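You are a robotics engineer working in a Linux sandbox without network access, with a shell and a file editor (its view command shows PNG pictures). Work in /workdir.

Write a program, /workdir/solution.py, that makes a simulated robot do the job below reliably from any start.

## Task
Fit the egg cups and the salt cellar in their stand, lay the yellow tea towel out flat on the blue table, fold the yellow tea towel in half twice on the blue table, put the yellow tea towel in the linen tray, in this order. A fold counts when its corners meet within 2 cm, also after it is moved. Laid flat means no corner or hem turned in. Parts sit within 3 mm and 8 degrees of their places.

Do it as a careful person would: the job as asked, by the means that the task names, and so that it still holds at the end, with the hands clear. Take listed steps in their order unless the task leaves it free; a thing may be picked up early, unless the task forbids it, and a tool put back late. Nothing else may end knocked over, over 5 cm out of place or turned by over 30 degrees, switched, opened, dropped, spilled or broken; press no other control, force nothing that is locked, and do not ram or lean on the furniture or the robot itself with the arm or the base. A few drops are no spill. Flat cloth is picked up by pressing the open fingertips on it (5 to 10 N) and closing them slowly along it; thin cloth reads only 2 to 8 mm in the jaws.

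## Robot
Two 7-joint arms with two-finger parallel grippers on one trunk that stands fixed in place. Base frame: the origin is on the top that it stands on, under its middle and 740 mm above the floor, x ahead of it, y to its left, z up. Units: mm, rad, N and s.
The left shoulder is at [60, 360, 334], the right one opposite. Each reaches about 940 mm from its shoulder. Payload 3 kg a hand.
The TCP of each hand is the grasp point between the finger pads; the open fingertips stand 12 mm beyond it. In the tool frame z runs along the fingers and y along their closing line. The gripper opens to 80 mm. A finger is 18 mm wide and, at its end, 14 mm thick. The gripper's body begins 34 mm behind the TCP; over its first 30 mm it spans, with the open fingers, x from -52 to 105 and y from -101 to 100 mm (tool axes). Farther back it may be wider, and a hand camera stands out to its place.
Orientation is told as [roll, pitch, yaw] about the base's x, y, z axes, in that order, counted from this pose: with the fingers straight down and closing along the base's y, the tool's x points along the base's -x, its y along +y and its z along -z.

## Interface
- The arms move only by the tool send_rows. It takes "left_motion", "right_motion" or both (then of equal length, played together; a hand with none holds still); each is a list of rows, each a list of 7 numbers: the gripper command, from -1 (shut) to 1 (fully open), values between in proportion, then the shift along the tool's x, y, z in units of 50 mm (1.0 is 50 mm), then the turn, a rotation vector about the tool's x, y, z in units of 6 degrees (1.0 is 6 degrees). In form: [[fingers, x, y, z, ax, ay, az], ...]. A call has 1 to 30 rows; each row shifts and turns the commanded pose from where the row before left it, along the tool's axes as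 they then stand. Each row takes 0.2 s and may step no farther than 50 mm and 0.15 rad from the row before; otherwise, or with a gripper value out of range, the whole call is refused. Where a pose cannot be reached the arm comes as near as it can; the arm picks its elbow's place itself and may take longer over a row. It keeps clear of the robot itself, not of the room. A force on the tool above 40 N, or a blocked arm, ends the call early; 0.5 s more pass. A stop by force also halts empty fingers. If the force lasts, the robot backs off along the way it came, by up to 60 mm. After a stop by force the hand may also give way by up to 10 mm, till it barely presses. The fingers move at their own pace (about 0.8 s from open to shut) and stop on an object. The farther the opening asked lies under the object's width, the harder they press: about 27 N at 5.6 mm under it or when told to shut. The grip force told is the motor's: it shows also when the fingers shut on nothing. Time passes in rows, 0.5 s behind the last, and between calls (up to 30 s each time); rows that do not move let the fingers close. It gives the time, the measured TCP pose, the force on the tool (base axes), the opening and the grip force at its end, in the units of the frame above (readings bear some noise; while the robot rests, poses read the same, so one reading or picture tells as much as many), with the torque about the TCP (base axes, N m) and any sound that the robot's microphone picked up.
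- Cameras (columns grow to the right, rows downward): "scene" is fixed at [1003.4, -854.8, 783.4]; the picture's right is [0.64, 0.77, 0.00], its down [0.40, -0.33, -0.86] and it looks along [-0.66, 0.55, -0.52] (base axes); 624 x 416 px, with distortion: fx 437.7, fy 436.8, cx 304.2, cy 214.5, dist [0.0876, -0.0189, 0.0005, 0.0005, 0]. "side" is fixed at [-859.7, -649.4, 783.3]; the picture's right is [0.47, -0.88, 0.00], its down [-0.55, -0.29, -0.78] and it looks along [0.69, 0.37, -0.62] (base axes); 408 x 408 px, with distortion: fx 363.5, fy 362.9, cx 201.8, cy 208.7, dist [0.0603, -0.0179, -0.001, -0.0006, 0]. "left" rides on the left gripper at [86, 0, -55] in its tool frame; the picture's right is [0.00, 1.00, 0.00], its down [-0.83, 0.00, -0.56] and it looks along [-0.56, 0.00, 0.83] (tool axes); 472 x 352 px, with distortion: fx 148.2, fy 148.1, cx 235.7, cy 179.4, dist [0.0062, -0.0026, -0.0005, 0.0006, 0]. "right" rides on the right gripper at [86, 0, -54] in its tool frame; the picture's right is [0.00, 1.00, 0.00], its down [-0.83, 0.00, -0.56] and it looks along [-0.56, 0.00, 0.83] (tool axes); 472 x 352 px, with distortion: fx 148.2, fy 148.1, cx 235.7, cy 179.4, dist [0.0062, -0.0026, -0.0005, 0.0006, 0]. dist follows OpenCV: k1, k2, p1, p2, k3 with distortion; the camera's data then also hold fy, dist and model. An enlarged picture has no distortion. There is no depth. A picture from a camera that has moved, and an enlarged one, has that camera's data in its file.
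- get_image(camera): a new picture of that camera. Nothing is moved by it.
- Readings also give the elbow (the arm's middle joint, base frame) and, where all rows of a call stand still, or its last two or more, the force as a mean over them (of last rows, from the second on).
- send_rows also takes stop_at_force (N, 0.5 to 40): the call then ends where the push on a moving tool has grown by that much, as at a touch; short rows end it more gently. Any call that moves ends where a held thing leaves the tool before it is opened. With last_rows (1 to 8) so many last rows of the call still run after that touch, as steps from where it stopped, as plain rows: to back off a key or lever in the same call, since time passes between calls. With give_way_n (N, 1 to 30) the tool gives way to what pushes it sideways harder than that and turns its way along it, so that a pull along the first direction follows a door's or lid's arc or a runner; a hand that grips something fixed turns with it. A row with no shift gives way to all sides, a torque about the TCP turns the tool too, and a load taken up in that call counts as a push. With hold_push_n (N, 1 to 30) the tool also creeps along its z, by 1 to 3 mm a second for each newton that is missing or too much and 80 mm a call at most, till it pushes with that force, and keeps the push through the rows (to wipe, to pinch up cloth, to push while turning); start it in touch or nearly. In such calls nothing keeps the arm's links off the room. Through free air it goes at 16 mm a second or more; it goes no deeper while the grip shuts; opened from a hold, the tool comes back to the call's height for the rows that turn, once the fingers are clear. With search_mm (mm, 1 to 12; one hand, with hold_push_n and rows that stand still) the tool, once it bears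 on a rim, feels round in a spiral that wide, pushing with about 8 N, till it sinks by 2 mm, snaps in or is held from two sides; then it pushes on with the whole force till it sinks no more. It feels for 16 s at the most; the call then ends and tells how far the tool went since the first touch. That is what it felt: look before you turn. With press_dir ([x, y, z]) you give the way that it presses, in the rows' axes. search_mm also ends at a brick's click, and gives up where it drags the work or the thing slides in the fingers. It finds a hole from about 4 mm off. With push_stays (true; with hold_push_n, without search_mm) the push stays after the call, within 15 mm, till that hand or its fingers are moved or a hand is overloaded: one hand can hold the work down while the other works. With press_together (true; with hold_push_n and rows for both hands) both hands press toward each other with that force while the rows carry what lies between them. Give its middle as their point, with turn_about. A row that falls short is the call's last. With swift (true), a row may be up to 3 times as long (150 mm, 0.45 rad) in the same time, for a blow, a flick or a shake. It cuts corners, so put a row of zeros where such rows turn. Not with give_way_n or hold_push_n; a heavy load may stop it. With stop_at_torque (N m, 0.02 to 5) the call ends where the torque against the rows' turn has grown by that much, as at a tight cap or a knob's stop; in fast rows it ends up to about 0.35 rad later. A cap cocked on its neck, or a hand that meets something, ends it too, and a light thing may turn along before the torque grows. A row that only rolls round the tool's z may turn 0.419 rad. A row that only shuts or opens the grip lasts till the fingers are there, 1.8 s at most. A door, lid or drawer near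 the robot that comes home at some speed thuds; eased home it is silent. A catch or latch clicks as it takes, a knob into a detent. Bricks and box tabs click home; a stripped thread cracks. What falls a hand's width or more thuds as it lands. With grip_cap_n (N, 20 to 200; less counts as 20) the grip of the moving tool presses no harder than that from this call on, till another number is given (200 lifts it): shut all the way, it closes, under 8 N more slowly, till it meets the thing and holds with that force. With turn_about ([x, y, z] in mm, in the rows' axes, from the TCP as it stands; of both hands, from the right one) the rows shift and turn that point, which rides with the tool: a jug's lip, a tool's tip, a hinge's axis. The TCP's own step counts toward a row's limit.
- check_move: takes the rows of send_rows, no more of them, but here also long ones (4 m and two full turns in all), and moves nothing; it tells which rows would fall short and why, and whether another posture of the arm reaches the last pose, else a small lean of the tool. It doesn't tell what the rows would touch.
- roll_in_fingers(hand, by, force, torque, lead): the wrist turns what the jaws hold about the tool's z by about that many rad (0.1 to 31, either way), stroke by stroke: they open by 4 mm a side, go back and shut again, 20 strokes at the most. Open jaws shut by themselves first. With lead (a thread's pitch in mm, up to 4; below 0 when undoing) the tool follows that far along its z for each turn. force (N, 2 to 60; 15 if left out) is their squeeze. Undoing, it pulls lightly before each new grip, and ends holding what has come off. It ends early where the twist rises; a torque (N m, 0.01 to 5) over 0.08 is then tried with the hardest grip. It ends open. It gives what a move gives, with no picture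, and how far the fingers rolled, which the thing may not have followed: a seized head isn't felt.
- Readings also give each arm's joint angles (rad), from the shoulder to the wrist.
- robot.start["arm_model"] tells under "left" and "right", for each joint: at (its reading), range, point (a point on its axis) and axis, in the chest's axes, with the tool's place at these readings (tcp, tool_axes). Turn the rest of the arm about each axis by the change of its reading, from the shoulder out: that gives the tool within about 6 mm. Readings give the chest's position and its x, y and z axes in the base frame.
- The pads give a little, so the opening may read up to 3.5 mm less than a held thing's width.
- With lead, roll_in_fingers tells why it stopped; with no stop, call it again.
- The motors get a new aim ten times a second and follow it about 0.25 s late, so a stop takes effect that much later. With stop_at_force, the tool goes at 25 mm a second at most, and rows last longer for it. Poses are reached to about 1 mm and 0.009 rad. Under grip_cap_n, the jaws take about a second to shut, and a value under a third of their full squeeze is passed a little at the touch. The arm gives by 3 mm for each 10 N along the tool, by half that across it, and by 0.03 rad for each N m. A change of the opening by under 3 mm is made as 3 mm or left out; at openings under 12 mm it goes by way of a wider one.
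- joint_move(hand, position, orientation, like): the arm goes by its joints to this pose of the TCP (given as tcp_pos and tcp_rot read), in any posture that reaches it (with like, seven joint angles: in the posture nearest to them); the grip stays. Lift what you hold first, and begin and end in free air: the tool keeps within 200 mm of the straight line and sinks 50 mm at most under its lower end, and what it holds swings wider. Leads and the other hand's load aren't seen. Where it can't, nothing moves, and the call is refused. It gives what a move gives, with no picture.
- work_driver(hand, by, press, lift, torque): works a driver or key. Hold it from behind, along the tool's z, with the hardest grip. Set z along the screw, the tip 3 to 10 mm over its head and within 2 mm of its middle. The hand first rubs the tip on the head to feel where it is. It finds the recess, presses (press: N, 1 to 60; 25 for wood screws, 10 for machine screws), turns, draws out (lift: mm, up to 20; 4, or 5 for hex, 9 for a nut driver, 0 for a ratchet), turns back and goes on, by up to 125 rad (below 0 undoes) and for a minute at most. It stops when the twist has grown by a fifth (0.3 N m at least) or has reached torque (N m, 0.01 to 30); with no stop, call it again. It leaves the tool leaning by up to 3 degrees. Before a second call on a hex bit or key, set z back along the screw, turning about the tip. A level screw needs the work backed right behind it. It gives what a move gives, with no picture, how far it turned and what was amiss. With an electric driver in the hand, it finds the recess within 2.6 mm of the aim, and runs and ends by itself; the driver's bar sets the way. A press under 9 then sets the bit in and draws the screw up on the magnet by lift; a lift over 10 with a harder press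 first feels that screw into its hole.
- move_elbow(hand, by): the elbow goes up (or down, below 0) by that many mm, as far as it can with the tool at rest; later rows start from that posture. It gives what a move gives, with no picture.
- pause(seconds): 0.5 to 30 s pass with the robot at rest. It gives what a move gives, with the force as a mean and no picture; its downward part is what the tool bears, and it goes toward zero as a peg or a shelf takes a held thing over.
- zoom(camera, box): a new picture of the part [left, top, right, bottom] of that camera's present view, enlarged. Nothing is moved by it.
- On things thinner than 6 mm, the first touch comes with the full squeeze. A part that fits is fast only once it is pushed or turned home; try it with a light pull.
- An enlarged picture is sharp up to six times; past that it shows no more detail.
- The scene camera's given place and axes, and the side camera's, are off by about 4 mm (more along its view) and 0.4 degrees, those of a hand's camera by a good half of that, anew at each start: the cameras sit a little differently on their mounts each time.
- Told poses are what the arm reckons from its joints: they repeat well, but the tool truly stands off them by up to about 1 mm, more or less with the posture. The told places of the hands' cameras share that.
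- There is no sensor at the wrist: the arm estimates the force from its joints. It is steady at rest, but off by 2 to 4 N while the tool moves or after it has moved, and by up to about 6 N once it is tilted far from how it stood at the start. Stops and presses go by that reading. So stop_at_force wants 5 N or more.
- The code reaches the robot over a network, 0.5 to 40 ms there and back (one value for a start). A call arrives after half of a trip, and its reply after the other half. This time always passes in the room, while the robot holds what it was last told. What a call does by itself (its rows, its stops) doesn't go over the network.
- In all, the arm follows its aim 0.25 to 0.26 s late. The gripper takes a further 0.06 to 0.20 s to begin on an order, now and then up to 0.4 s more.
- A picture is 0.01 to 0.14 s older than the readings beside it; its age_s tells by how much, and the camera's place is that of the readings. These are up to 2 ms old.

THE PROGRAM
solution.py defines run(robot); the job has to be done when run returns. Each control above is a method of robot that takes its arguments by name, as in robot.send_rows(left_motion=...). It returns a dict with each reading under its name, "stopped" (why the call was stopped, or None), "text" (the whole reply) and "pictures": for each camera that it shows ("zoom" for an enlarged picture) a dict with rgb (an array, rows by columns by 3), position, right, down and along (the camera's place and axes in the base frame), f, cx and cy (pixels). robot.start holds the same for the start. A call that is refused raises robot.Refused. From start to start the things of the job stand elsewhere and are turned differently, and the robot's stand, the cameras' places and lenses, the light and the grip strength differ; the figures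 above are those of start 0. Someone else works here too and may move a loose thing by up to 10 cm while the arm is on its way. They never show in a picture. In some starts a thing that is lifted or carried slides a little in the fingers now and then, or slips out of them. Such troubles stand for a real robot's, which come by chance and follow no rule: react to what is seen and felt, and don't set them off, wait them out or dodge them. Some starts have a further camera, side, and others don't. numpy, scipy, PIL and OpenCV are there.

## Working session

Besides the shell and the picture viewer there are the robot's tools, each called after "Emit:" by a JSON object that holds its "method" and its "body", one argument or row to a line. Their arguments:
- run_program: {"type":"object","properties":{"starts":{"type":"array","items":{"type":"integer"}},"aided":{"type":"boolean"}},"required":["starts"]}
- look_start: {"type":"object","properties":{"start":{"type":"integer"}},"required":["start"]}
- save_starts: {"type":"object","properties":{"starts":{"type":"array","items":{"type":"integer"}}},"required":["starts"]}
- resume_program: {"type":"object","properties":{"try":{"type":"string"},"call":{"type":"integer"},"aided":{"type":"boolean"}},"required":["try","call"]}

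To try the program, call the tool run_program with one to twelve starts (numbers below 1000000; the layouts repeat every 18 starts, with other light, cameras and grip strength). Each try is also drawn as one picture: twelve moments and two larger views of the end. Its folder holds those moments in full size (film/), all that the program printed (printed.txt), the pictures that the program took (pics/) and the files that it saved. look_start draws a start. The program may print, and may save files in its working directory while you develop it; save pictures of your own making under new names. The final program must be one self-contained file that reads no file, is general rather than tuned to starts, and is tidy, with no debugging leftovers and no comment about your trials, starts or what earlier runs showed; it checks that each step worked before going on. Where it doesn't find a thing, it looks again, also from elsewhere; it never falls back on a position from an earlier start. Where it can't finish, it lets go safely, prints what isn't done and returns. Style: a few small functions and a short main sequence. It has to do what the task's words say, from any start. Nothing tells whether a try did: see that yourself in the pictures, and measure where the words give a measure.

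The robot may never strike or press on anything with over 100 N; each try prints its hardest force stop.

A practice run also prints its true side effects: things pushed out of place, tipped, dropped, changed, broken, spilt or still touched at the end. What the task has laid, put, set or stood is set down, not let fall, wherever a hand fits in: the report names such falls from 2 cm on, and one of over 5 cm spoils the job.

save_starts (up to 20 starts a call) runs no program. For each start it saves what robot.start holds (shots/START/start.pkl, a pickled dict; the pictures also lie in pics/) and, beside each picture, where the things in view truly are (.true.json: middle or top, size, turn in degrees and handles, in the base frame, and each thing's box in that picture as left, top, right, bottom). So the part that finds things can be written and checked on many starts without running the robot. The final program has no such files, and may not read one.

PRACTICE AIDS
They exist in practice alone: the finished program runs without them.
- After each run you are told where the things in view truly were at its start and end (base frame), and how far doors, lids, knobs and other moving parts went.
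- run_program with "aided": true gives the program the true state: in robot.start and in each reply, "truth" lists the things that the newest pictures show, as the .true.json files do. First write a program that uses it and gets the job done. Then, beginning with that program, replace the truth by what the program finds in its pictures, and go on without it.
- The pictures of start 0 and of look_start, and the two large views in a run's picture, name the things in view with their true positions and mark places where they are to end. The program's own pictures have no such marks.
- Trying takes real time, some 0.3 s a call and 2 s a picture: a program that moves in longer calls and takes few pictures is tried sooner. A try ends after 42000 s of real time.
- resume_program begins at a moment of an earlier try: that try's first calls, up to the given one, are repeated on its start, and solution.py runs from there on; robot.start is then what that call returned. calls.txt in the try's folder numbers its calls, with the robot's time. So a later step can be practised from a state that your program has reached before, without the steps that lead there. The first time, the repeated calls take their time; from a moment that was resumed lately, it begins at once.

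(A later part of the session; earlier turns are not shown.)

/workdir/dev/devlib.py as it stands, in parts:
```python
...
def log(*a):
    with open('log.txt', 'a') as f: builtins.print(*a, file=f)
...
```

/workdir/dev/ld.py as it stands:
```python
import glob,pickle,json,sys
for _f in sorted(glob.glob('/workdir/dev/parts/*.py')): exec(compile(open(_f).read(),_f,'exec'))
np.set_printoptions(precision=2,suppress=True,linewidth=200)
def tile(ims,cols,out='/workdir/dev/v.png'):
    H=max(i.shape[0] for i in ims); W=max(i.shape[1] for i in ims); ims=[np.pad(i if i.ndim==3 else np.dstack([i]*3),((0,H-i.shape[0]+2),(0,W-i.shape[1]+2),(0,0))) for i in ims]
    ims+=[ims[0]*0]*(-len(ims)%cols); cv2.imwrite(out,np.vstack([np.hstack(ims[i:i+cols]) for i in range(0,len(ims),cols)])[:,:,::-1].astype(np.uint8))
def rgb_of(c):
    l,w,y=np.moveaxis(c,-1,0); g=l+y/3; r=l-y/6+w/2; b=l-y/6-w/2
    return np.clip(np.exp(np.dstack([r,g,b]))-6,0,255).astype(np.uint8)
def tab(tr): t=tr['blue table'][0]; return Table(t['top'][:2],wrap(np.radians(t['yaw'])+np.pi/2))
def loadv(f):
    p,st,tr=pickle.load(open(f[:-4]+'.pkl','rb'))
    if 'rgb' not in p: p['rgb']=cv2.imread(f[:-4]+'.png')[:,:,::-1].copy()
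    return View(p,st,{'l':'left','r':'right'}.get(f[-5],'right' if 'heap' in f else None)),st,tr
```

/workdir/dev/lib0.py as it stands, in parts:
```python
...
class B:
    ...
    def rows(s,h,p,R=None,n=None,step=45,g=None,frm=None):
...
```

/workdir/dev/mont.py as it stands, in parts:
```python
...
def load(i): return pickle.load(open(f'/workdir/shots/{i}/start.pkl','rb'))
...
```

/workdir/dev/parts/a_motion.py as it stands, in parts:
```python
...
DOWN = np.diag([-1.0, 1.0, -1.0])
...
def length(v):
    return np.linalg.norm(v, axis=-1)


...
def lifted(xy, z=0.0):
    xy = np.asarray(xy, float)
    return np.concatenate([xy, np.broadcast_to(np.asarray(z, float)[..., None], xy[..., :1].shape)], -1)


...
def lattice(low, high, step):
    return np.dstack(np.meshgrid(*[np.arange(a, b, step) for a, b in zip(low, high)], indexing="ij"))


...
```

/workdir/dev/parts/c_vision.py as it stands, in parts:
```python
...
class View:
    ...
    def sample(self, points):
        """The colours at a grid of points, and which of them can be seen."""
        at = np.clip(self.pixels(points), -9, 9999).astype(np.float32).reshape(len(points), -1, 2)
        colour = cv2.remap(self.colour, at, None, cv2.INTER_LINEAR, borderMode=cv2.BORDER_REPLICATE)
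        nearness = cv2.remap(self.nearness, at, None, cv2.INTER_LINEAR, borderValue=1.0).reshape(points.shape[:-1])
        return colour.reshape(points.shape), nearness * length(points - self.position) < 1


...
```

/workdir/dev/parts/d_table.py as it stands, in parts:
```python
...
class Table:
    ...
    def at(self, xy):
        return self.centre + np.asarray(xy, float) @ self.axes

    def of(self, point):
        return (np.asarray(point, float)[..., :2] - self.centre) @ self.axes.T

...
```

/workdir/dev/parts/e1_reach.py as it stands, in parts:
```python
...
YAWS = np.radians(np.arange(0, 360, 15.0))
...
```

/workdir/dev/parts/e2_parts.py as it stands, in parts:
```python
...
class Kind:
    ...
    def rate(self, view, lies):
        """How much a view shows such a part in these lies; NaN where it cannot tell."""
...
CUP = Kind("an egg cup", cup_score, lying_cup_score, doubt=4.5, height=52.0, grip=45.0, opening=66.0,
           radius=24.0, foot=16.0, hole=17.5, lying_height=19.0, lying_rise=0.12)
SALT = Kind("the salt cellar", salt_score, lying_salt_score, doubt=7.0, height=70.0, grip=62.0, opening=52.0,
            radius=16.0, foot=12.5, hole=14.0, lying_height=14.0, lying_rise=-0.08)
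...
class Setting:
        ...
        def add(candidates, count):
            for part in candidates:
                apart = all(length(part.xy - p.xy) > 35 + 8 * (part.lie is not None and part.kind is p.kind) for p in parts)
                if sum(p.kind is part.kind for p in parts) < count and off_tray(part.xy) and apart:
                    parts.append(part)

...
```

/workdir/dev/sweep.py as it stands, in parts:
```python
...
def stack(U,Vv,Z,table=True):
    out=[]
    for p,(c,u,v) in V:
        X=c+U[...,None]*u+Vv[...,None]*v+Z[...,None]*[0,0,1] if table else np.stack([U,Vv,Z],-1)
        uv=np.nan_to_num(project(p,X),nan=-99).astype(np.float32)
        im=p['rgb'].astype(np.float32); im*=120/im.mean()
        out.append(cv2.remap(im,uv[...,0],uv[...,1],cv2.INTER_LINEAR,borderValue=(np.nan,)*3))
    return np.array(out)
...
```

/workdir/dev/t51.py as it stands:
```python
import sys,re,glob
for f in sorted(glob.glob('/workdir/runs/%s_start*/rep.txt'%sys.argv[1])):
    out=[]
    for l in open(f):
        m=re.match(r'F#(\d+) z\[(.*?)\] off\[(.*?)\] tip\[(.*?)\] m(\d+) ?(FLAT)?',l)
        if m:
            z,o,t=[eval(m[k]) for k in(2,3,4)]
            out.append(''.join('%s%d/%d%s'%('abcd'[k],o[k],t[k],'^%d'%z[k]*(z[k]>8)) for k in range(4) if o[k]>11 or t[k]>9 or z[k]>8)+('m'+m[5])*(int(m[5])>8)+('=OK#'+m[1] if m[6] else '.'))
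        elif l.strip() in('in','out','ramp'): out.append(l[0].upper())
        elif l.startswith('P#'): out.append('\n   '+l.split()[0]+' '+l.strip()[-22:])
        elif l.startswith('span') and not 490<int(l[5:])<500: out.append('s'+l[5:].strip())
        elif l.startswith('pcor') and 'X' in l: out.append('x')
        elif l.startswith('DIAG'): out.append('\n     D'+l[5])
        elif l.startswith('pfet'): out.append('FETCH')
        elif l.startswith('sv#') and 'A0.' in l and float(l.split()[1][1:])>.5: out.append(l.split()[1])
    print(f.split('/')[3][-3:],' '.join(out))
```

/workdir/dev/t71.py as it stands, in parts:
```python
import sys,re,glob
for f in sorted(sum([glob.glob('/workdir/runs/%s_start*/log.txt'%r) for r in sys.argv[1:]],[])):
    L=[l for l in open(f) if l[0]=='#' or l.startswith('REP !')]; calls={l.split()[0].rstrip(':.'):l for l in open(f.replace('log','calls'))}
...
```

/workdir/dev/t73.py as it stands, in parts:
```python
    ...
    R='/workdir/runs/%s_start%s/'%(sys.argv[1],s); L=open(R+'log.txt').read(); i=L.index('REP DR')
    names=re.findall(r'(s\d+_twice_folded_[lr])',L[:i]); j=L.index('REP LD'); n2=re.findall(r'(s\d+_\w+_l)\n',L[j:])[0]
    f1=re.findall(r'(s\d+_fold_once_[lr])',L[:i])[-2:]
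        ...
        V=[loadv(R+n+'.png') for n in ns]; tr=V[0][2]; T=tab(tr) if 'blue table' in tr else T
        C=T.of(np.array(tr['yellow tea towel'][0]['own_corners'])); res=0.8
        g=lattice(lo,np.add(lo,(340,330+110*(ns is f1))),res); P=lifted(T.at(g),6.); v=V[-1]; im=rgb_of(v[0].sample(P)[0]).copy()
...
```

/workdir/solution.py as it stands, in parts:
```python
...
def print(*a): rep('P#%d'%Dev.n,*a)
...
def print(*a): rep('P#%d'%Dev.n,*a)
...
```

```bash
cd /workdir/runs; python3 - <<'E'
import glob,re,difflib
prev=None
for r in ['065','067','069','070','071','072','076','077','078','079','087']:
    f=sorted(glob.glob(r+'_*/solution.py'))[0]; s=open(f).read()
    t=re.findall(r'def fold_again\(rig, ?table.*?\n\n\n',s,re.S)[-1].split('\n')
    if prev is None: print(r,'\n'.join(t[2:14]))
    else: print(r,'\n'.join(l[:200] for l in difflib.unified_diff(prev,t,lineterm='',n=0) if l[0]=='+' and l[1]!='+' and ('ends' in l or 'arch' in l or 'lifted' in l or 'sin' in l)))
    prev=t
E
```

```text
065     way, y = unit(patch.far - patch.near), patch.far[1]
    near = patch.brink(patch.near, way) + 13 * way
    rig.go({"right": [table.pose("right", (260, y - 260), 300, np.pi / 2)], "left": [table.pose("left", near, 200, 0.0)]})
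    rig.go({"left": [table.pose("left", near, 100, 0.0)]})
    grip_edge(rig, table, y)
    if all(pinch(rig, table, {"left": (near + deeper * way, across(way))}, 58.0, layers=2) for deeper in (0, 4, 8)):
        raise Trouble("the fold cannot be picked up")
    held = rig.aim["left"]
    rig.go({"right": [edge_pose(table, x, y, 37, 0) for x in (2, -25)],
            "left": [pitched(held[:2] + x * table.axes[0], held[2] - 3, held[3], 0.08) for x in (-7, -35)]}, step=12.0)
    rig.grip(["right"], 24.0)
    rig.shift(["right"], *50 * table.axes[0], 8, step=15.0)
067 
069 
070 +    ends = {"left": lifted(near_left + (table.of(first["left"]) - near_right) * [1, -1], 22.0),
+    arch = 150 * (1 - abs(2 * shares - 1) ** 1.4) ** (1 / 1.4)
+        last = pose(table.at(ends[h][:2]), ends[h][2], first[h][3], np.array(lean) @ table.axes)
+        paths[h][:, 2] += arch * (0.92 if h == "left" else 1.0)
071 
072 
076 +    ends = {"left": lifted(near_left + (table.of(first["left"]) - near_right) * [1, -1] + (0, 23), 22.0),
077 
078 +    ends = {"left": lifted(near_left + turned(grips["left"] * [1, -1] + (0, 23), turn), 22.0),
+            "right": lifted(near_left + (grips["right"][0] + 3) * unit(far_left - near_left) - 18 * across(heading(turn)), 25.0)}
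079 
087 
```

```bash
cd /workdir/dev; cat > t76.py <<'E'
# t76.py RUNS : top views after F2
from ld import *
import re,glob
ims=[]
for run in sys.argv[1:]:
  for R in sorted(glob.glob('/workdir/runs/%s_start*/'%run)):
    L=open(R+'log.txt').read()
    for m in re.finditer(r'REP F2 (G\d+)',L):
        ns=re.findall(r'(s\d+_twice_folded_[lr])',L[max(0,m.start()-1500):m.start()])[-2:]
        if len(ns)<2: continue
        v=loadv(R+ns[-1]+'.png'); tr=v[2]; T=tab(tr); lo=(90,-60)
        C=T.of(np.array(tr['yellow tea towel'][0]['own_corners'])); res=1.15
        g=lattice(lo,np.add(lo,(330,300)),res); P=lifted(T.at(g),6.); im=rgb_of(v[0].sample(P)[0]).copy()
        for p in C: q=((p-lo)/res).astype(int); cv2.circle(im,(int(q[1]),int(q[0])),2,(255,0,0),-1)
        cv2.putText(im,R.split('start')[1][:-1]+' '+m[1],(5,16),0,.55,(0,0,0),2); ims.append(im)
tile(ims,7)
E
python3 t76.py 077 079 087
```

```text
(no output)
```

View /workdir/dev/v.png

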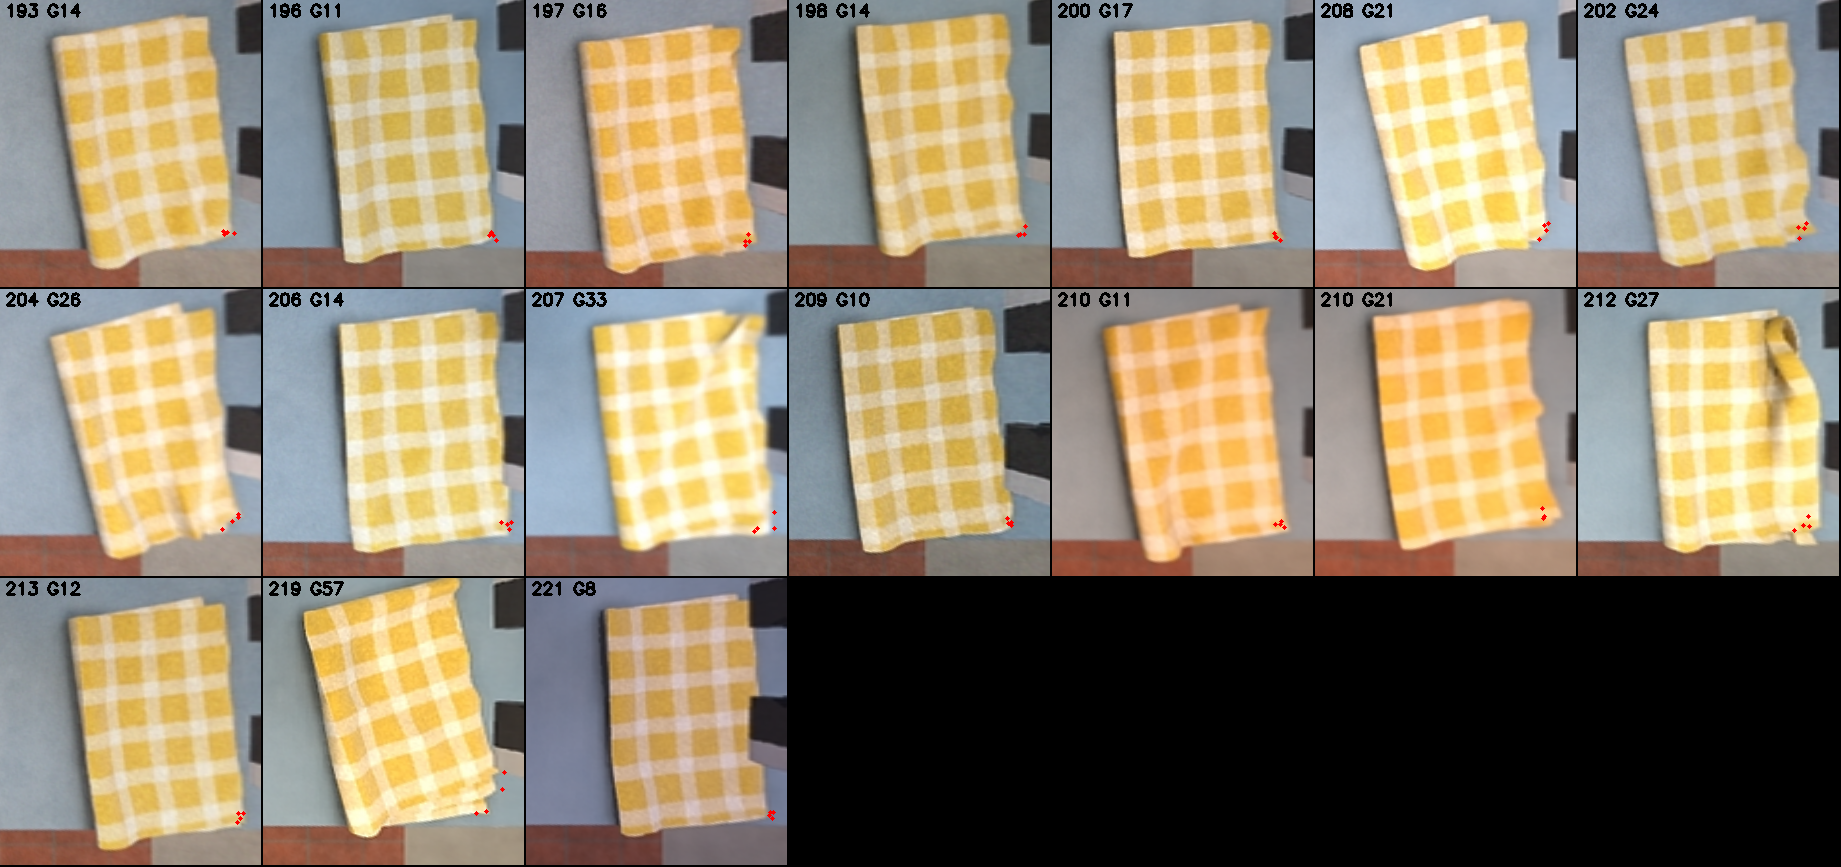

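```bash
cd /workdir/dev; python3 t51.py 087 | cut -c1-900; echo; python3 t51.py 079 | cut -c1-700
```

```text
202 
   P#124  is not in the fingers 
   P#137  is not in the fingers 
   P#150  is not in the fingers 
   P#163  is not in the fingers 
   P#176  is not in the fingers 
   P#189  is not in the fingers 
   P#212  is not in the fingers FETCH 
   P#314 el cannot be picked up s526 s476 A0.72 s580 I a8/5^15d11/7^10=OK#485 R =OK#514
204 
   P#11  is not in the fingers 
   P#45  is not in the fingers FETCH s580 s468 I a26/8b11/13d10/14^19m56. 
     Dr x s563 s487 I a17/9^12d27/8m20. R a17/9^10d27/7m19. x s481 O a10/5^14. R a7/5^12=OK#458 
   P#576 he folds have not held s570 s484 I a11/10^17d4/4^14. R a7/9^10b6/10d4/5^14. I b6/10d2/5^11. R d2/4^11. O c22/6d7/6^11m18. R b15/12c28/6d6/4^10m14. O c26/4^11d7/5^10m19. R c27/4^11d6/5^10m18. 
     Dl s580 s490 I d26/9m20. R a16/11^19. x x O a33/5^37b58/17c17/12^10m22. O a11/8^17b59/16c21/21m47. 
     Dl x s520
205 
   P#17 no longer where it was FETCH s580 s458 I a13/3b35/7c24/21d11/18^12m42. 
     Dl s563 s449 I a64/25^10b12/10^15d8/10^14m23. 
   P#341 s now the measured one s540 A0.55 s580 s485 I a21/6^13c17/17d33/11^13m21. x O a16/10^20d31/23^14m9. s490 O a17/9^20b21/14d24/19^12m16. s484 I a37/5c8/10d31/5m17. R a33/5^10d30/5m18. 
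     Dl s580 I a15/1c17/18d17/8m21. x a18/1d25/9m19. x s481 O a11/6^16b20/4d25/20^14m15. s487 O a12/6^16b26/6c13/12d45/35^14m28. 
     Dl s572 s486 I a53/28^27m21. x O a9/10c14/12d27/22^15m12. O a40/26b35/14c18/12d25/21^16m41. 
     Dr x x x s573 I a10/11^15b29/23^26c29/41d44/8m34. 
     Dl x s541 s485 I a55/13^22b5/15d15/1m31. 
     Dr x s562
206 FETCH s580 s453 I a33/13b34/8d30/8^19m39. 
     Dr s561 I a13/8^18b5/3^12c14/12^11d9/6^17. R a2/6^11b4/3^12c9/7^9d4/9^12. O a5/5^10b11/14^17d8/4^13m11. R a4/4^10b6/5^9c23/14d8/4^13. I b3/2^11d2/2^15=OK#431
207 FETCH s580 s453 I a29/26^35b16/4d18/11m28. 
     Dr s580 I a21/7d9/12^10m18. R a13/5^17d5/2^15. s487 I a5/6^14=OK#451 
   P#573 he folds have not held s488 A0.52 s561 s450 I a21/5b6/5^11d70/20m21. x O a16/11^17b2/5^14c29/6m17. R a9/8^12c36/3m17. O a11/9^12c26/7m18. R a9/9^12c28/7m17. I a23/11^25d50/17m28. 
     Dr s580 I b7/8^9c11/11m16. R a16/10^18b6/3^9d6/4^18. O a16/10^18b16/14^14c30/7d9/7^17m14. R a10/6^13b13/5^9c33/5d7/5^16m14. O a11/7^13b13/8c44/12d6/7^16m25. s487 I a44/2^16d38/8m37. 
     Dl s579
209 
   P#49  is not in the fingers FETCH s473 s536 A0.58 s580 s481 I A0.79 
     Dr s580 I a35/9d16/7^12m25. 
     Dr s580 I a17/8d25/3m18. R a16/8d25/3m18. s489 O a11/7^15b12/6d11/12^14m9. R a6/4^13b19/11d5/7^9. I a3/7^11d16/16. R a3/6^11d9/11. O a5/4^10b17/13m12. R a4/4^10b19/10m9. 
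     Dr s580 s489 I a23/6^16d14/6^14m20. R a11/6^18d11/7^18=OK#708
210 FETCH s580 s454 I a46/6^20b13/12d29/7^28m35. 
     Dr s560 I a24/8c8/6^12d20/7m18. R a13/8^18c7/4^11d12/6^20. O a13/8^18c15/14^22d11/4^17. R a7/5^12c8/9^14d11/5^17. I a5/4^11c7/4^14=OK#438 A0.51 
   P#536 econd fold is not true s580 s462 I c36/9d7/0^14m30. 
     Dl s580 s490 I a20/13^23d5/4^13. R a8/8^17d5/5^13. O a11/6^17b8/6^13d7/5^11=OK#729 A0.51
212 
   P#140  is not in the fingers 
   P#158  is not in the fingers 
   P#173  is not in the fingers 
   P#187  is not in the fingers 
   P#198 no longer where it was 
   P#209 no longer where it was FETCH s580 s458 I a30/16^23b16/13c13/10d19/14m31. 
     Dr s580 I a23/6c14/10^11d12/7m20. R a27/4d10/13^9m15. O a9/8^10c12/11d3/2^11. R a9/8^11d2/1^11. O a9/8^11c13/13d4/1^11. R a10/8^11c24/17d5/1^11. I a8/9^17d14/16^11. R a3/6^10d14/16^10. 
     Dr s580 I a11/5^20d12/7^17=OK#658 
   P#797 he folds have not held s554 s448 I a9/11c19/21d8/11^13m46. 
     Dl x s580 s486 I a33/2^9c6/5^10d27/3^12m16. R a33/2^9c6/5^10d27/3^12m16. O b9/7^12. R b8/7^11=OK#1078
213 FETCH s562 s480 I a75/8d14/6m34. 
     Dr s580 I a25/14^23d11/4^21. R a10/9^14d10/5^21. x a10/10^14d10/4^21. s486 O a11/10^14b17/11c21/5d10/3^17m16. R a9/9^13b17/14c16/5d9/3^17. I a10/12^20. R a8/11^16. x x x a8/12^16. R a8/11^15. 
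     Dl s580 I a12/4^16d13/9^18. R a14/4^16d5/7^13=OK#574
217 
   P#44 heir way to an egg cup 
   P#179 lt cellar to its place FETCH s559 s375 
   P#337 long edge of the towel s570 s462 I A0.65 
   P#435 owel does not lie flat A0.65 
   P#456 s now the measured one A0.65 s530 A0.54 s579 s475 I a58/11b11/13^14c23/15^11d19/15^31m36. 
     Dl s579 s484 I a14/5^32b10/8^12d35/10^15m17. R a21/4^26d30/8^14m15. x s488 O b28/10d25/28^10m15. O b31/10c13/5d25/25^9m20. s486 I a48/6^12b7/16c22/17^11d28/2m26. 
     Dl s580 I b15/12^12d45/27^16. x O b18/4^13d24/21^9m13. O b22/11d23/19m13. R b31/9c23/4d22/14m14. I a61/16^13b9/14c22/18^10d27/2m30. 
     Dl s580 I b20/16^10d42/25^17. O b25/4d22/19m14. R b26/4c21/5d21/15m15. s489 O b35/9c21/5d21/17m23. s488 I 
   P#1079 owel does not lie flat 
   P#1097 folded and in the tray
219 FETCH s561 s467 I A0.64 
   P#271 owel does not lie flat A0.64 s544 s580 s469 I a7/6^12c36/7m35. 
     Dl s580 I a19/4d13/8m19. R a20/6d11/10m19. x O a19/13^24b10/11c64/37d13/5^17. O a20/13^24b13/11^11c76/22d10/5^17m24. I a26/8d89/12m45. 
     Dl s569 s488 I a31/1b5/10d14/7m18. R a31/3d13/6m19. x O a18/14^25c31/4d10/4^16m16. R a5/8^15b24/10c34/7d9/5^16m13. s489 I a7/11d3/3^10. R a6/11d3/3^10. x O a3/9^12c17/5d7/2^10m19. R a5/6^9c17/5d8/3^10m19. 
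     Dl s580 I a19/14^17d27/15^26. R a9/7^16d7/6^16=OK#903 
   P#984 econd fold is not true s478 A0.55
221 FETCH s489 A0.59 s580 s483 I a12/9^13d19/4m23. x O a5/5^14c1/2^11d6/6^14=OK#349

192 
   P#37  is not in the fingers 
   P#123  is not in the fingers 
   P#207  is not in the fingers 
   P#224 no longer where it was FETCH s579 s447 I a37/12b11/13d21/13m40. s488 O a19/10b30/12d14/18^17m27. s486 O a46/12b19/3d14/16^16m26. s481 I a28/13^25d16/9m15. R d17/8m15. O c10/11d7/6^16. R d5/6^12=OK#532 
   P#559 first fold is not true s580 s431 I A0.80 
   P#642 owel does not lie flat A0.80 s580 s448 I a18/14b14/7d24/9^27m31. s487 O a30/12b16/4m22. s481 O a30/12b17/2c19/13m20. s482 I a17/8^19b18/11^14d14/9m18. R a12/17^20b12/8^12d5/12m19. O a8/7^15b7/9^12c7/5^14d21/13^20m14. R a5/4^10b6/5^9c6/4^14d12/6^18m14. s490 O a5/6^10b9/8^12c2/7^13d10/10^18m13. R a5/6^9b9/8^12c3/6^9d10/8^18m12. s488 I a24/12^21d7/18^31m19. O c18/12m10. R c33/18m9. I m9. R a20/9d16/14. x O c19/19m10. R m10.
193 
   P#31  is not in the fingers FETCH s519 s549 A0.56 s580 s487 I a6/7^12b4/5^13=OK#383
194 
   P#59  is not in the fingers 
   P#119  is not in the fingers 
   P#179 no longer where it was FETCH s580 s453 I 
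   P#301 owel does not lie flat s580 s447 I 
   P#382 owel does not lie flat s580 s436 I a30/8b89/7d5/6^12m51. s412 
   P#498 long edge of the towel s564 s428 I 
   P#586 owel does not lie flat 
   P#603 folded and in the tray
195 FETCH 
   P#230 el cannot be picked up s571 I a5/5^16c7/11. 
   P#348 first fold is not true s407 s580 I d10/11^15. x O c9/10d9/7^14. R d6/6^11=OK#537 
   P#565 first fold is not true s413 s382 s535 A0.59 s580 s480 I a6/10d9/9^14. O b16/13c8/2^15d11/8^15m10. R b14/8c12/5^16d6/6^9=OK#819 
   P#842 first fold is not true 
   P#858 folded and in the tray
196 FETCH s508 A0.53 s580 
   P#333 el cannot be picked up s562 s458 I a21/13b4/5^9c16/15d50/20m60. O a15/14b13/9^13c15/15d9/4^9. R b16/12c33/18d7/3^9. I a17/13d5/3^12. R a28/18d6/3^12. x x s487 O =OK#615
197 
   P#30  is not in the fingers FETCH 
   P#199 ped out of the fingers s580 s437 I A0.78 
   P#289 owel does not lie flat A0.78 s405 A0.56 s580 I a45/18b12/15d25/2^15m21. O a10/3^13c3/3^12=OK#510 
   P#628 folded within the tray
198 FETCH s580 s439 I a36/8^24b32/11d10/14^18m39. x a35/12^30b31/10d9/15^18m38. s463 O a31/2b40/7d10/11^17m21. s454 O a34/5b31/3d10/9^18m27. s464 I a43/9b35/4d8/13m27. s470 O a28/4^15b34/4c10/11d13/9^21m17. R a28/6^15b34/4c25/13d5/6^12m16. s467 O a30/3^15b33/3c30/9d8/5^14m27. s452 I a36/4^19b36/3d30/11^11m29. s470 O a37/3b30/3d14/16^15m18. R a36/3b31/4d6/10m18. s465 O a36/3b25/5d6/8^9m18. R a36/4b25/5d7/8^9m18. s459 I a37/5^20b37/2d10/7^19m17. R a35/8^14b37/3d2/4^12m18. s467 O a35/2^14b39/5c8/11d6/4^12m17. R a35/4^14b37/5c19/17d6/3^12m18. 
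   P#619 owel does not lie flat a36/5^14b37/5c19/18d6/4^12m18. a36/5^14b38/5c19/17d7/4^12m18. x s448 O a35/3^15b35/2c24/6d8/5^12m31. s450 O a36/5^15b28/6^13c32/8^10d9/5^12m37. s460 I A0.77 
   P#734 owel does not lie flat A0.77 s580 s481 I a27/10^21d18/3m19. O a8/8^12d11/6^18=OK#852
199 
   P#38 no longer where it was 
   P#74 annot get to its place 
   P#109 annot get to its place 
   P#141 annot get to its place 
   P#174 annot get to its place 
   P#207 annot get to its place 
   P#246 annot get to its place FETCH s548 s580 
   P#397 s now the measured one s552 s462 I a10/16^10c46/22^19d27/5^25m37. s481 O a10/9^10c15/13^22d17/14m22. s482 O a10/8^10c17/4d4/10m30. s479 I a27/4c10/11d48/30^25m30. x s489 O a6/4^9b27/8c15/15d3/2^9m24. O a6/6^9b37/12c11/11d6/7^10m27. I a43/12c13/12d20/7m27. O a14/11^11b14/11c19/17^10d1/4^9m14. R a11/10m13. O b17/9c18/13m13. R a10/10b23/8. I a22/8d22/20m16. O a10/6^12b9/13m13. R a10/6^12m12. 
   P#798 owel does not lie flat a11/5^12d8/10m12. a11/5^12m12. O a10/6^12c13/12d9/11m19. s488 O a9/6^12b10/10d8/10m12. R a9/5^11b22/6d8/10m10. I a35/13c11/8^13d26/7m18. R a17/7c8/9^9d25/8m16. x O a33/15^15b20/11. R a14/9^19b25/8=OK#991 A0.51 
   P#1014 first fold is not true s387
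200 
   P#79 heir way to an egg cup FETCH s580 s455 I a15/5d10/5^32m17. O a8/10^14b8/10. R a4/7^9c20/9=OK#314
201 
   P#63 heir way to an egg cup FETCH s580 I a21/5d20/2m18. x s490 O a5/6^14c13/12d9/5^11. R a5/6^12c35/18d7/7^9. s487 I a7/9^12=OK#378 
   P#425 annot get to its place s419 
   P#620 he towel cannot be got s458 s580 s298 
   P#799 long edge of the towel s579 s439 I a28/14^17b37/4d20/16^16m37. s468 O a32/5b35/11d17/12^16m21. s448 O a31/1b34/10c9/5^12d17/12^16m24. s447 I a40/10b33/7d11/19^37m29. s459 O a30/7^10b40/5c15/10d9/5^11m21. s457 O a30/7^10b37/4c25/25^27d9/5^11m19. s437 I a45/10^15b34/4d14/15^11m23. s468 O a38/8b32/9d14/14^11m18.
203 
   P#129 no longer where it was FETCH s580 s463 I a14/19^41b9/12d22/17^19m39. x x x a30/5^42c12/14d21/18^19m36. s466 I b20/5d23/21^18m14. s485 O b22/5d16/13^17m15. R b22/5d8/7^13m16. x s485 I a15/13d11/21^17m11. x s489 O b48/25d18/19^25m11. O a38/3b47/16d17/17^24m40. I a76/14b9/16^16d18/7^13m37. O a7/8^9b1/3^11c16/16d18/8^21. R a6/9^9b1/4^10c32/16d11/4^14. I a9/11b61/12d8/4^12m46. O 
   P#685 owel does not lie flat s580 s472 I a18/17b34/30c7/11d6/6^18m35. x O a18/20c35/4d8/3^17m14. O a10/11^10c39/7d7/4^15m19. I a36/16^22b9/11^10d44/7m25. O b11/13c11/10d20/21^16. O b23/7d20/22^16m17. I a32/12^11b5/17c14/12^12d17/5m22. x O a6/9^13c15/17d13/6^18m12. R d8/2^13. I a14/13d5/3^14. R a21/16d5/2^14. O b12/14c22/16d6/2^12.
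208 FETCH s572 s418 
   P#240 long edge of the towel s511 A0.53 s580 s480 I a8/8^16=OK#366 
   P#503 folded within the tray
```

```bash
cd /workdir/dev; cat > t77.py <<'E'
import glob,re,sys,numpy as np,collections
st=collections.defaultdict(list); rows=[]
for f in sorted(sum([glob.glob('../runs/%s_start*/log.txt'%r) for r in sys.argv[1:]],[])):
    L=open(f).read().split('\n'); k=None; C=None; pos={}
    for i,l in enumerate(L):
        if l.startswith('corners'): C=np.array(eval(l[8:]),float)
        if l=='>> pinch_corners': k=0
        if l=='>> pinch':
            pos={m[1]:np.array(m[2].split(),float) for m in re.finditer(r' ([lr]) \[(.*?)\]',L[i+1])}
        if l.startswith('REP pcor') and k is not None:
            for w in l.split()[2:]:
                h=w[0]; p=pos[h]; c=C[np.argmin(np.hypot(*(C[:,:2]-p[:2]).T))]; far=p[0]>200
                st[('far' if far else 'near',h,k)].append(w[1]=='X')
                if k==0: rows.append((far,h,abs(p[0]-c[0]),c[0],c[2],w[1]=='X'))
            k+=1
for k in sorted(st): print(k,sum(st[k]),'/',len(st[k]))
R=np.array([(r[0],r[2],r[3],r[4],r[5]) for r in rows],float)
for lo,hi in((0,3),(3,6),(6,10),(10,50)):
    m=(R[:,3]>=lo)&(R[:,3]<hi); print('z',lo,hi,int(R[m,4].sum()),'/',m.sum())
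for lo,hi in((300,340),(340,350),(350,358),(358,365),(365,400)):
    m=(R[:,2]>=lo)&(R[:,2]<hi); print('x',lo,hi,int(R[m,4].sum()),'/',m.sum())
for lo,hi in((0,15),(15,20),(20,23),(23,26),(26,29),(29,60)):
    m=(R[:,1]>=lo)&(R[:,1]<hi)&(R[:,3]<6); print('depth',lo,hi,int(R[m,4].sum()),'/',m.sum())
E
python3 t77.py 077 079 087
```

```text
Traceback (most recent call last):
  File "/workdir/dev/t77.py", line 12, in <module>
    h=w[0]; p=pos[h]; c=C[np.argmin(np.hypot(*(C[:,:2]-p[:2]).T))]; far=p[0]>200
                                               ~^^^^^^
TypeError: 'NoneType' object is not subscriptable
```

```bash
cd /workdir/dev; sed -i "s/and k is not None:/and k is not None and C is not None:/" t77.py; python3 t77.py 079 087; grep -h '^pcor' ../runs/087*/rep.txt | tr '\n' ' ' | sed 's/pcor //g' | cut -c1-900
```

```text
('far', 'l', 0) 18 / 131
('far', 'l', 1) 2 / 19
('far', 'l', 2) 1 / 2
('far', 'r', 0) 16 / 126
('far', 'r', 1) 4 / 16
('far', 'r', 2) 1 / 4
('near', 'l', 0) 2 / 27
('near', 'l', 1) 0 / 2
('near', 'r', 0) 1 / 32
('near', 'r', 1) 0 / 1
z 0 3 28 / 179
z 3 6 3 / 31
z 6 10 4 / 47
z 10 50 2 / 59
x 300 340 15 / 114
x 340 350 10 / 82
x 350 358 2 / 23
x 358 365 4 / 16
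x 365 400 0 / 3
depth 0 15 3 / 38
depth 15 20 0 / 17
depth 20 23 4 / 53
depth 23 26 14 / 73
depth 26 29 9 / 22
depth 29 60 1 / 7
rX r2.4/42 l4.0/42 lX r2.6/18 l2.6/16 l1.8/43 r1.8/43 l2.0/43 r2.4/42 l2.8/15 r2.8/30 l2.6/30 r2.2/34 lX r8.8/37 lX l2.8/8 l6.4/15 r2.8/42 l4.0/43 rX r2.8/42 l5.6/4 r1.9/19 l2.5/15 r2.5/16 lX r2.2/16 l2.8/15 l2.8/14 r13.9/21 l12.7/22 r14.3/19 l2.5/22 r2.8/21 lX rX l2.5/22 rX r2.5/14 l2.8/14 r2.8/21 l3.7/21 r3.4/17 lX r2.5/21 l2.2/22 l2.5/16 r3.1/21 rX rX r1.9/20 lX l4.7/21 lX l2.5/16 r2.5/22 rX r2.8/16 l4.3/22 r2.6/16 l8.6/30 l2.0/37 r2.6/23 l2.0/34 r1.7/37 r2.6/15 l2.6/15 l2.0/13 r2.0/18 l2.6/6 rX r3.3/19 l2.9/16 r3.3/21 l3.3/18 r7.7/12 r2.2/17 l3.3/17 l2.6/2 r2.6/14 l3.1/17 l2.9/14 r3.3/17 l3.3/18 r3.5/21 l2.6/17 r4.6/21 r2.5/40 l3.8/13 r2.0/39 l2.8/27 l2.2/40 r2.8/14 l2.0/40 r2.5/27 l2.2/40 r2.5/39 r2.5/40 l2.0/39 r2.5/36 l3.5/36 l2.8/14 r2.2/35 l2.0/20 r1.8/35 l2.5/36 r3.0/29 l2.5/36 r2.5/27 r2.5/20 l3.2/12 l2.5/29 r2.5/29 l2.9/15 r2.5/29 l12.2/27 r2.2/14 r2.5/20 l2.5/30 lX l2.5/20 r
```

```bash
cd /workdir/dev; cat cupdev.py; cat parts/c_vision.py | sed -n 1,75p; for s in 202 204 212 217 205; do echo == $s; awk '/^tray/{exit} 1' ../runs/087_start$s/rep.txt | tr '\n' '|' | cut -c1-1100; echo; done
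```

```text
def truth_of(kind): return np.array([t['centre'] for t in Dev.truth['banded egg cup' if kind is CUP else 'blue salt cellar']])
def true_stand(): t=Dev.truth['egg cup stand'][0]; return np.array(t['centre'][:2]),np.radians(t['yaw'])
def perr(kind,xy): P=truth_of(kind)[:,:2]; return (nearest(P,xy)-xy)
def F1(a): return str(np.round(np.asarray(a,float),1).tolist()).replace(' ','')
def w_sp(st,rig,T,*a):
    rep('survey #%d t%d'%(Dev.n,rig.state['t']),st.whole,'stand',S(st.stand[0]-true_stand()[0]),'seated',len(st.seated),*['%s%d'%(('c' if p.kind is CUP else 's')+'L'*(p.lie is not None),length(perr(p.kind,p.xy))) for p in st.loose+st.fallen])
watch('survey_parts',w_sp)
watch('look_closely',lambda r,rig,h,p,reach: log('close',F1(perr(p.kind,r)),F1(r-p.xy)))
watch('take_part',lambda r,rig,p,re: log('took',re.hand,'cost',int(re.cost),'w',rig.width(re.hand)))
watch('round_edge',lambda r,v,g,reach,z,rad,*a: log('edge',rad,F1(r-g),'true',F1(nearest(holes_of(true_stand(),CUP if rad>15 else SALT),r)-r if z==STAND_TOP else perr(CUP if rad>15 else SALT,r))))
watch('refit_stand',lambda r,rig,h,st: log('refit',F1(st.stand[0]-true_stand()[0]),F1(np.degrees(wrap(st.stand[1]-true_stand()[1],0,np.pi/2)))))
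def w_seat(r,rig,st,kind,re):
    P=truth_of(kind); k=np.argmin(length(P[:,:2]-re.low[:2])); rep('seat #%d'%Dev.n,re.hand[0],'p%.1f'%length(re.low[4:]),len(st.seated),'off %.0f z%d'%(length(holes_of(true_stand(),kind)-P[k,:2]).min(),P[k,2]))
watch('seat_part',w_seat)
watch('set_down',lambda r,rig,h,kind,low: rep('set_down #%d'%Dev.n,h[0],'p%.1f'%length(low[4:])))
watch('ease_stand',lambda r,rig,T,st: log("eased",T.eased))
_mp=move_part
def move_part(rig,T,st,part,moves):
    moves=sorted(moves,key=lambda m:m[0]); log('options',[(t.hand[0],round(length(t.low[4:]),1),round(length(p.low[4:]),1),int(min(t.cost,999)),int(min(p.cost,999)),d) for c,t,p,d in moves[:6]])
    r=_mp(rig,T,st,part,moves)
    if not r: rep('no move',S(T.of(part.xy)))
    return r
watch('move_part'); watch('pick_up_fallen')
_fl=Kind.fit_lying
def fit_lying(self,V,g):
    l,s=_fl(self,V,g); t=min(Dev.truth['banded egg cup' if self is CUP else 'blue salt cellar'],key=lambda t:length(t['centre']-l[:3]))
    rep('lie',self.name[-3:],S(Dev.table.of(l)),'%.2f'%s,'err',S(l[:3]-t['centre']),'h%d'%np.degrees(wrap(l[3]-np.radians(t['yaw']+90),0,np.pi)),'rise %d/%d'%(np.degrees(l[4]),90-t['tilt'])); return l,s
Kind.fit_lying=fit_lying
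watch('travel',lambda r,*a: r or log('NO WAY'))
def print(*a): rep('P#%d'%Dev.n,*a)


# ---------------------------------------------------------------- pictures

CAMERA_PLACE = np.array([86.0, 0.0, -55.0])
CAMERA_AXES = np.array([[0.0, 1.0, 0.0], [-0.83, 0.0, -0.56], [-0.56, 0.0, 0.83]])


class View:
    """A picture, as brightness, warmth (red over blue) and yellowness (green over the two), all logarithmic."""

    def __init__(self, picture, state, hand=None):
        self.position = np.array(picture["position"], float)
        self.axes = np.array([picture[key] for key in ("right", "down", "along")], float)
        self.matrix = np.array([picture["f"], picture.get("fy", picture["f"]), picture["cx"], picture["cy"]])
        self.dist = np.array(picture.get("dist", np.zeros(5)), float)
        red, green, blue = np.moveaxis(np.log(picture["rgb"] + np.float32(6)), -1, 0)
        self.colour = np.dstack([(red + green + blue) / 3, red - blue, 2 * green - red - blue]).astype(np.float32)
        self.size = np.array(red.shape[::-1])
        self.nearness = self.hiding(state, hand)

    def pixels(self, points):
        local = (np.asarray(points, float) - self.position) @ self.axes.T
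        flat = local[..., :2] / np.maximum(local[..., 2:], 1e-3)
        r2 = np.minimum(dot(flat, flat), 6.0)
        return flat * (1 + self.dist[0] * r2 + self.dist[1] * r2 ** 2) * self.matrix[:2] + self.matrix[2:]

    def hiding(self, state, hand):
        """For each pixel, one over the distance of the arm or the mast that it shows."""
        balls = [arm_balls(h, state[h + "_joint angles"])[:-len(HAND_BALLS) - 2 if h == hand else None] for h in HANDS]
        balls = np.vstack(balls + [MAST_BALLS] + [foot_balls(h) for h in HANDS])
        grid = np.dstack(np.meshgrid(*[np.arange(0, n, 4.0) + 1.5 for n in self.size]))
        rays = unit(lifted((grid - self.matrix[2:]) / self.matrix[:2], 1.0) @ self.axes)
        way = balls[:, :3] - self.position
        hits = rays @ way.T > np.sqrt(np.maximum(length(way) ** 2 - balls[:, 3] ** 2, 1.0))
        nearness = (hits / np.maximum(length(way) - balls[:, 3] / 2, 1.0)).max(-1)
        if hand:
            x, y, z = np.moveaxis(rays @ Rotation.from_euler("xyz", state[hand + "_tcp_rot"]).as_matrix() @ DOWN, -1, 0)
            nearness[(-x > 1.05 * z) & (abs(y) < -0.8 * x) | (-x > 2.0 * z)] = 1.0
        return cv2.resize(nearness.astype(np.float32), tuple(self.size), interpolation=cv2.INTER_LINEAR)

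    def sample(self, points):
        """The colours at a grid of points, and which of them can be seen."""
        at = np.clip(self.pixels(points), -9, 9999).astype(np.float32).reshape(len(points), -1, 2)
        colour = cv2.remap(self.colour, at, None, cv2.INTER_LINEAR, borderMode=cv2.BORDER_REPLICATE)
        nearness = cv2.remap(self.nearness, at, None, cv2.INTER_LINEAR, borderValue=1.0).reshape(points.shape[:-1])
        return colour.reshape(points.shape), nearness * length(points - self.position) < 1


def zoomed(rig, camera, pixels, size):
    """A picture that is enlarged to those pixels of a camera's view."""
    pixels = np.clip(pixels, 0, size)
    half = np.clip(size * max(np.ptp(pixels, axis=0) / size) / 2 + size / 100, size / 12, size / 2)
    middle = np.clip((pixels.min(0) + pixels.max(0)) / 2, half, size - half)
    picture = rig.call("zoom", camera=camera, box=np.r_[middle - half, middle + half].round().tolist())["pictures"]["zoom"]
    return View(picture, rig.state, camera if camera in HANDS else None)


def look(rig, hand, points=None):
    """A picture by a hand's camera: whole, or enlarged to the given points."""
    if points is None:
        return View(rig.call("get_image", camera=hand)["pictures"][hand], rig.state, hand)
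    lens, tool = rig.robot.start["pictures"][hand], rig.measured(hand)
    local = ((points - tool[:3]) @ axes_of(tool) - CAMERA_PLACE) @ CAMERA_AXES.T
    pixels = local[:, :2] / np.maximum(local[:, 2:], 1.0) * lens["f"] + [lens["cx"], lens["cy"]]
    return zoomed(rig, hand, pixels, np.array(lens["rgb"].shape[1::-1]))


def fixed_views(rig, points):
    """Pictures by the cameras that are fixed in the room, enlarged to the given points."""
    views = []
    for camera in set(rig.robot.start["pictures"]) - set(HANDS):
        lens = View(rig.robot.start["pictures"][camera], rig.state)
        views.append(zoomed(rig, camera, lens.pixels(points), lens.size))
    return views
== 202
survey #3 t8 True stand [2,4] seated 0 c5 c5 c4 c6 s4|seat #21 r p0.4 1 off 1 z34|seat #43 r p0.2 2 off 2 z34|seat #65 r p0.2 3 off 1 z34|seat #85 r p0.4 4 off 1 z34|seat #117 r p0.2 4 off 40 z30|P#124 Looking again, because the part is not in the fingers|survey #130 t155 True stand [3,1] seated 4 s22|P#137 Looking again, because the part is not in the fingers|survey #143 t185 True stand [4,2] seated 4 s22|P#150 Looking again, because the part is not in the fingers|survey #156 t220 True stand [4,2] seated 4 s22|P#163 Looking again, because the part is not in the fingers|survey #169 t258 True stand [3,3] seated 4 s24|P#176 Looking again, because the part is not in the fingers|survey #182 t289 True stand [4,3] seated 4 s27|P#189 Looking again, because the part is not in the fingers|survey #205 t345 True stand [5,3] seated 4 s25|P#212 Looking again, because the part is not in the fingers|PARTS FAILED|

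== 204
survey #3 t8 True stand [-2,2] seated 0 c2 c3 c6 c4 s3|P#11 Looking again, because the part is not in the fingers|survey #17 t38 True stand [-2,3] seated 0 c3 c1 c2 c2 s3|seat #36 r p0.4 1 off 2 z34|P#45 Looking again, because the part is not in the fingers|survey #52 t98 True stand [-2,3] seated 1 c2 c2 s3 cL3|lie cup [33,-407] 0.25 err [-27,3,-8] h-25 rise 25/7|seat #76 r p0.4 2 off 2 z34|seat #98 r p0.2 3 off 1 z34|seat #118 r p0.2 4 off 1 z43|survey #124 t199 True stand [-2,3] seated 4 cL6|lie cup [31,-409] 0.25 err [-28,0,-5] h-20 rise 18/7|survey #135 t227 True stand [-2,2] seated 4 cL6|lie cup [33,-408] 0.25 err [-27,1,-4] h-22 rise 21/7|survey #146 t257 True stand [-2,3] seated 4 cL6|lie cup [33,-408] 0.25 err [-27,2,-6] h-23 rise 22/7|survey #170 t314 True stand [-2,2] seated 4 cL3|lie cup [33,-407] 0.25 err [-27,3,-8] h-25 rise 25/7|PARTS FAILED|

== 212
survey #3 t10 True stand [-6,0] seated 0 c3 c2 c4 c4 s3|set_down #18 l p0.0|seat #61 l p0.4 1 off 1 z34|seat #93 l p0.2 2 off 1 z34|seat #112 l p0.0 3 off 1 z34|seat #132 l p0.0 4 off 1 z34|P#140 Looking again, because the part is not in the fingers|survey #149 t200 True stand [-5,1] seated 4 s5|P#158 Looking again, because the part is not in the fingers|survey #165 t246 True stand [-4,2] seated 4 s4|P#173 Looking again, because the part is not in the fingers|survey #180 t291 True stand [-4,2] seated 4 s4|P#187 Looking again, because the part is not in the fingers|survey #194 t320 True stand [-4,0] seated 4 s17|P#198 Looking again, because the salt cellar is no longer where it was|survey #206 t362 True stand [-3,0] seated 4 s16|P#209 Looking again, because the salt cellar is no longer where it was|survey #223 t413 True stand [-2,-2] seated 4 sL3|lie lar [120,2] 0.81 err [-2,-3,-2] h5 rise -6/-5|set_down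 #244 l p1.2|PARTS FAILED|

== 217
survey #8 t23 True stand [3,2] seated 0 c5 c5 c6 c4 s7|set_down #25 l p0.0|P#44 Looking again, because the fingers met something on their way to an egg cup|survey #55 t115 True stand [3,3] seated 0 c5 c6 c6 c6 s7|seat #75 l p0.2 1 off 1 z34|seat #95 l p0.2 2 off 1 z34|set_down #114 r p1.0|seat #135 l p0.0 3 off 1 z34|seat #155 l p0.0 4 off 1 z34|set_down #179 l p0.2|P#179 Looking again, because the arm cannot bring the salt cellar to its place|survey #186 t331 True stand [3,2] seated 4 s8|seat #221 l p0.2 5 off 1 z43|survey #224 t397 True stand [3,2] seated 5|

== 205
survey #3 t9 True stand [-2,-4] seated 0 c3 c2 c3 c3 s1|P#17 Looking again, because the stand is no longer where it was|survey #25 t58 True stand [-4,-2] seated 0 c2 c3 c2 c1 s1|seat #46 l p0.0 1 off 1 z34|seat #64 l p0.0 2 off 1 z34|seat #84 l p0.4 3 off 1 z34|seat #105 l p0.4 4 off 1 z34|seat #123 l p0.0 5 off 0 z43|survey #126 t189 True stand [-3,0] seated 5|
```

```bash
cd /workdir/dev; cat > t78.py <<'E'
# single close views: standing score vs lying score, by true state
from ld import *
import time
fs=sorted(glob.glob('/workdir/runs/0[5-8]*_start*/s*_look_closely_*.png')); print(len(fs))
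out=[]; t0=time.time()
for n,f in enumerate(fs):
    p,st,tr=pickle.load(open(f[:-4]+'.pkl','rb')); h={'l':'left','r':'right'}[f[-5]]
    R=Rotation.from_euler('xyz',st[h+'_tcp_rot']).as_matrix()@DOWN; aim=np.array(st[h+'_tcp_pos'][:2])+85*R[:2,2]
    c=[(length(t['centre'][:2]-aim),k,t) for k,nm in((CUP,'banded egg cup'),(SALT,'blue salt cellar')) for t in tr.get(nm,[])]
    if not c: continue
    d,kind,t=min(c,key=lambda x:x[0]); lying=t.get('tilt',0)>45
    if d>45 or (not lying and n%(6 if kind is CUP else 2)): continue
    v=loadv(f)[0]; floor=16.*(t['centre'][2]>(26 if lying else kind.height/2+5))
    g=lattice(aim-28,aim+28,1.2); s=np.nanmax(np.nan_to_num(kind.score(v,g,floor)))
    g=lattice(aim-48,aim+48,3.); lies=np.stack([lifted(lifted(lifted(g,floor+kind.lying_height),a),kind.lying_rise) for a in YAWS],-2)
    m=np.nan_to_num(kind.rate(v,lies.reshape(-1,24,5))); best=lies.reshape(-1,5)[m.argmax()]
    out.append((kind is SALT,lying,s,m.max(),length(best[:2]-t['centre'][:2]),f.split('/')[3]+'/'+f.split('/')[4][:3]))
print(time.time()-t0)
for salt in (0,1):
    A=np.array([o[2:4] for o in out if o[0]==salt and not o[1]]); print('salt' if salt else 'cup','standing n',len(A),'stand score',np.percentile(A[:,0],[0,10,50]),'lying score',np.percentile(A[:,1],[50,90,100]))
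    print([o[5] for o in out if o[0]==salt and not o[1] and o[3]>.3])
    for o in out:
        if o[0]==salt and o[1]: print('   lying: stand %.2f lie %.2f err %d %s'%o[2:])
E
python3 t78.py
```

```text
519
24.55284547805786
cup standing n 68 stand score [0.11 0.62 0.95] lying score [0.47 0.55 0.6 ]
['051_start144/s04', '051_start144/s28', '051_start145/s10', '051_start145/s27', '051_start146/s11', '051_start146/s29', '051_start147/s11', '051_start148/s02', '051_start148/s23', '051_start149/s10', '051_start149/s58', '051_start150/s22', '051_start151/s09', '051_start152/s15', '051_start153/s18', '051_start154/s19', '057_start156/s05', '057_start157/s07', '057_start158/s10', '057_start159/s04', '057_start160/s10', '057_start161/s03', '057_start162/s09', '057_start163/s12', '057_start164/s07', '057_start165/s04', '057_start166/s02', '065_start169/s02', '065_start170/s11', '065_start171/s14', '065_start173/s02', '065_start174/s05', '065_start175/s07', '065_start177/s22', '065_start178/s27', '065_start179/s08', '077_start180/s25', '077_start181/s08', '077_start183/s09', '077_start183/s46', '077_start186/s06', '077_start187/s04', '077_start188/s03', '077_start188/s38', '077_start189/s24', '077_start190/s14', '077_start191/s18', '079_start192/s25', '079_start193/s11', '079_start194/s10', '079_start196/s02', '079_start199/s35', '079_start200/s18', '079_start201/s14', '079_start203/s14', '079_start208/s09', '087_start202/s12', '087_start204/s06', '087_start205/s12', '087_start206/s19', '087_start207/s15', '087_start209/s12', '087_start210/s13', '087_start212/s13', '087_start213/s19', '087_start217/s21', '087_start219/s09', '087_start221/s14']
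   lying: stand 0.23 lie 0.81 err 13 051_start155/s27
   lying: stand 0.29 lie 0.62 err 6 051_start155/s35
   lying: stand 0.25 lie 0.60 err 6 051_start155/s43
   lying: stand 0.26 lie 0.61 err 8 051_start155/s51
   lying: stand 0.26 lie 0.61 err 6 051_start155/s59
   lying: stand 0.32 lie 0.69 err 5 051_start155/s67
salt standing n 44 stand score [0.71 0.8  0.87] lying score [0.09 0.19 0.31]
['087_start217/s36']
   lying: stand 0.85 lie 0.71 err 3 051_start147/s41
   lying: stand 0.86 lie 0.70 err 3 051_start147/s44
   lying: stand 0.71 lie 0.67 err 2 051_start147/s48
   lying: stand 0.78 lie 0.26 err 7 051_start152/s40
   lying: stand 0.85 lie 0.68 err 21 051_start152/s43
   lying: stand 0.85 lie 0.67 err 21 051_start152/s46
   lying: stand 0.82 lie 0.17 err 13 051_start152/s48
   lying: stand 0.79 lie 0.22 err 12 051_start152/s50
   lying: stand 0.91 lie 0.70 err 31 051_start152/s52
   lying: stand 0.84 lie 0.85 err 5 079_start194/s41
   lying: stand 0.71 lie 0.79 err 11 087_start202/s30
   lying: stand 0.97 lie 0.00 err 76 087_start202/s31
   lying: stand 0.84 lie 0.00 err 52 087_start202/s35
   lying: stand 0.49 lie 0.78 err 6 087_start202/s39
   lying: stand 0.97 lie 0.50 err 4 087_start202/s43
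   lying: stand 0.70 lie 0.54 err 1 087_start202/s47
   lying: stand 0.95 lie 0.29 err 0 087_start202/s51
   lying: stand 0.96 lie 0.00 err 74 087_start202/s55
   lying: stand 0.69 lie 0.66 err 3 087_start212/s35
   lying: stand 0.61 lie 0.72 err 4 087_start212/s39
   lying: stand 0.81 lie 0.61 err 1 087_start212/s43
   lying: stand 0.25 lie 0.76 err 3 087_start212/s47
   lying: stand 0.15 lie 0.54 err 1 087_start212/s51
```

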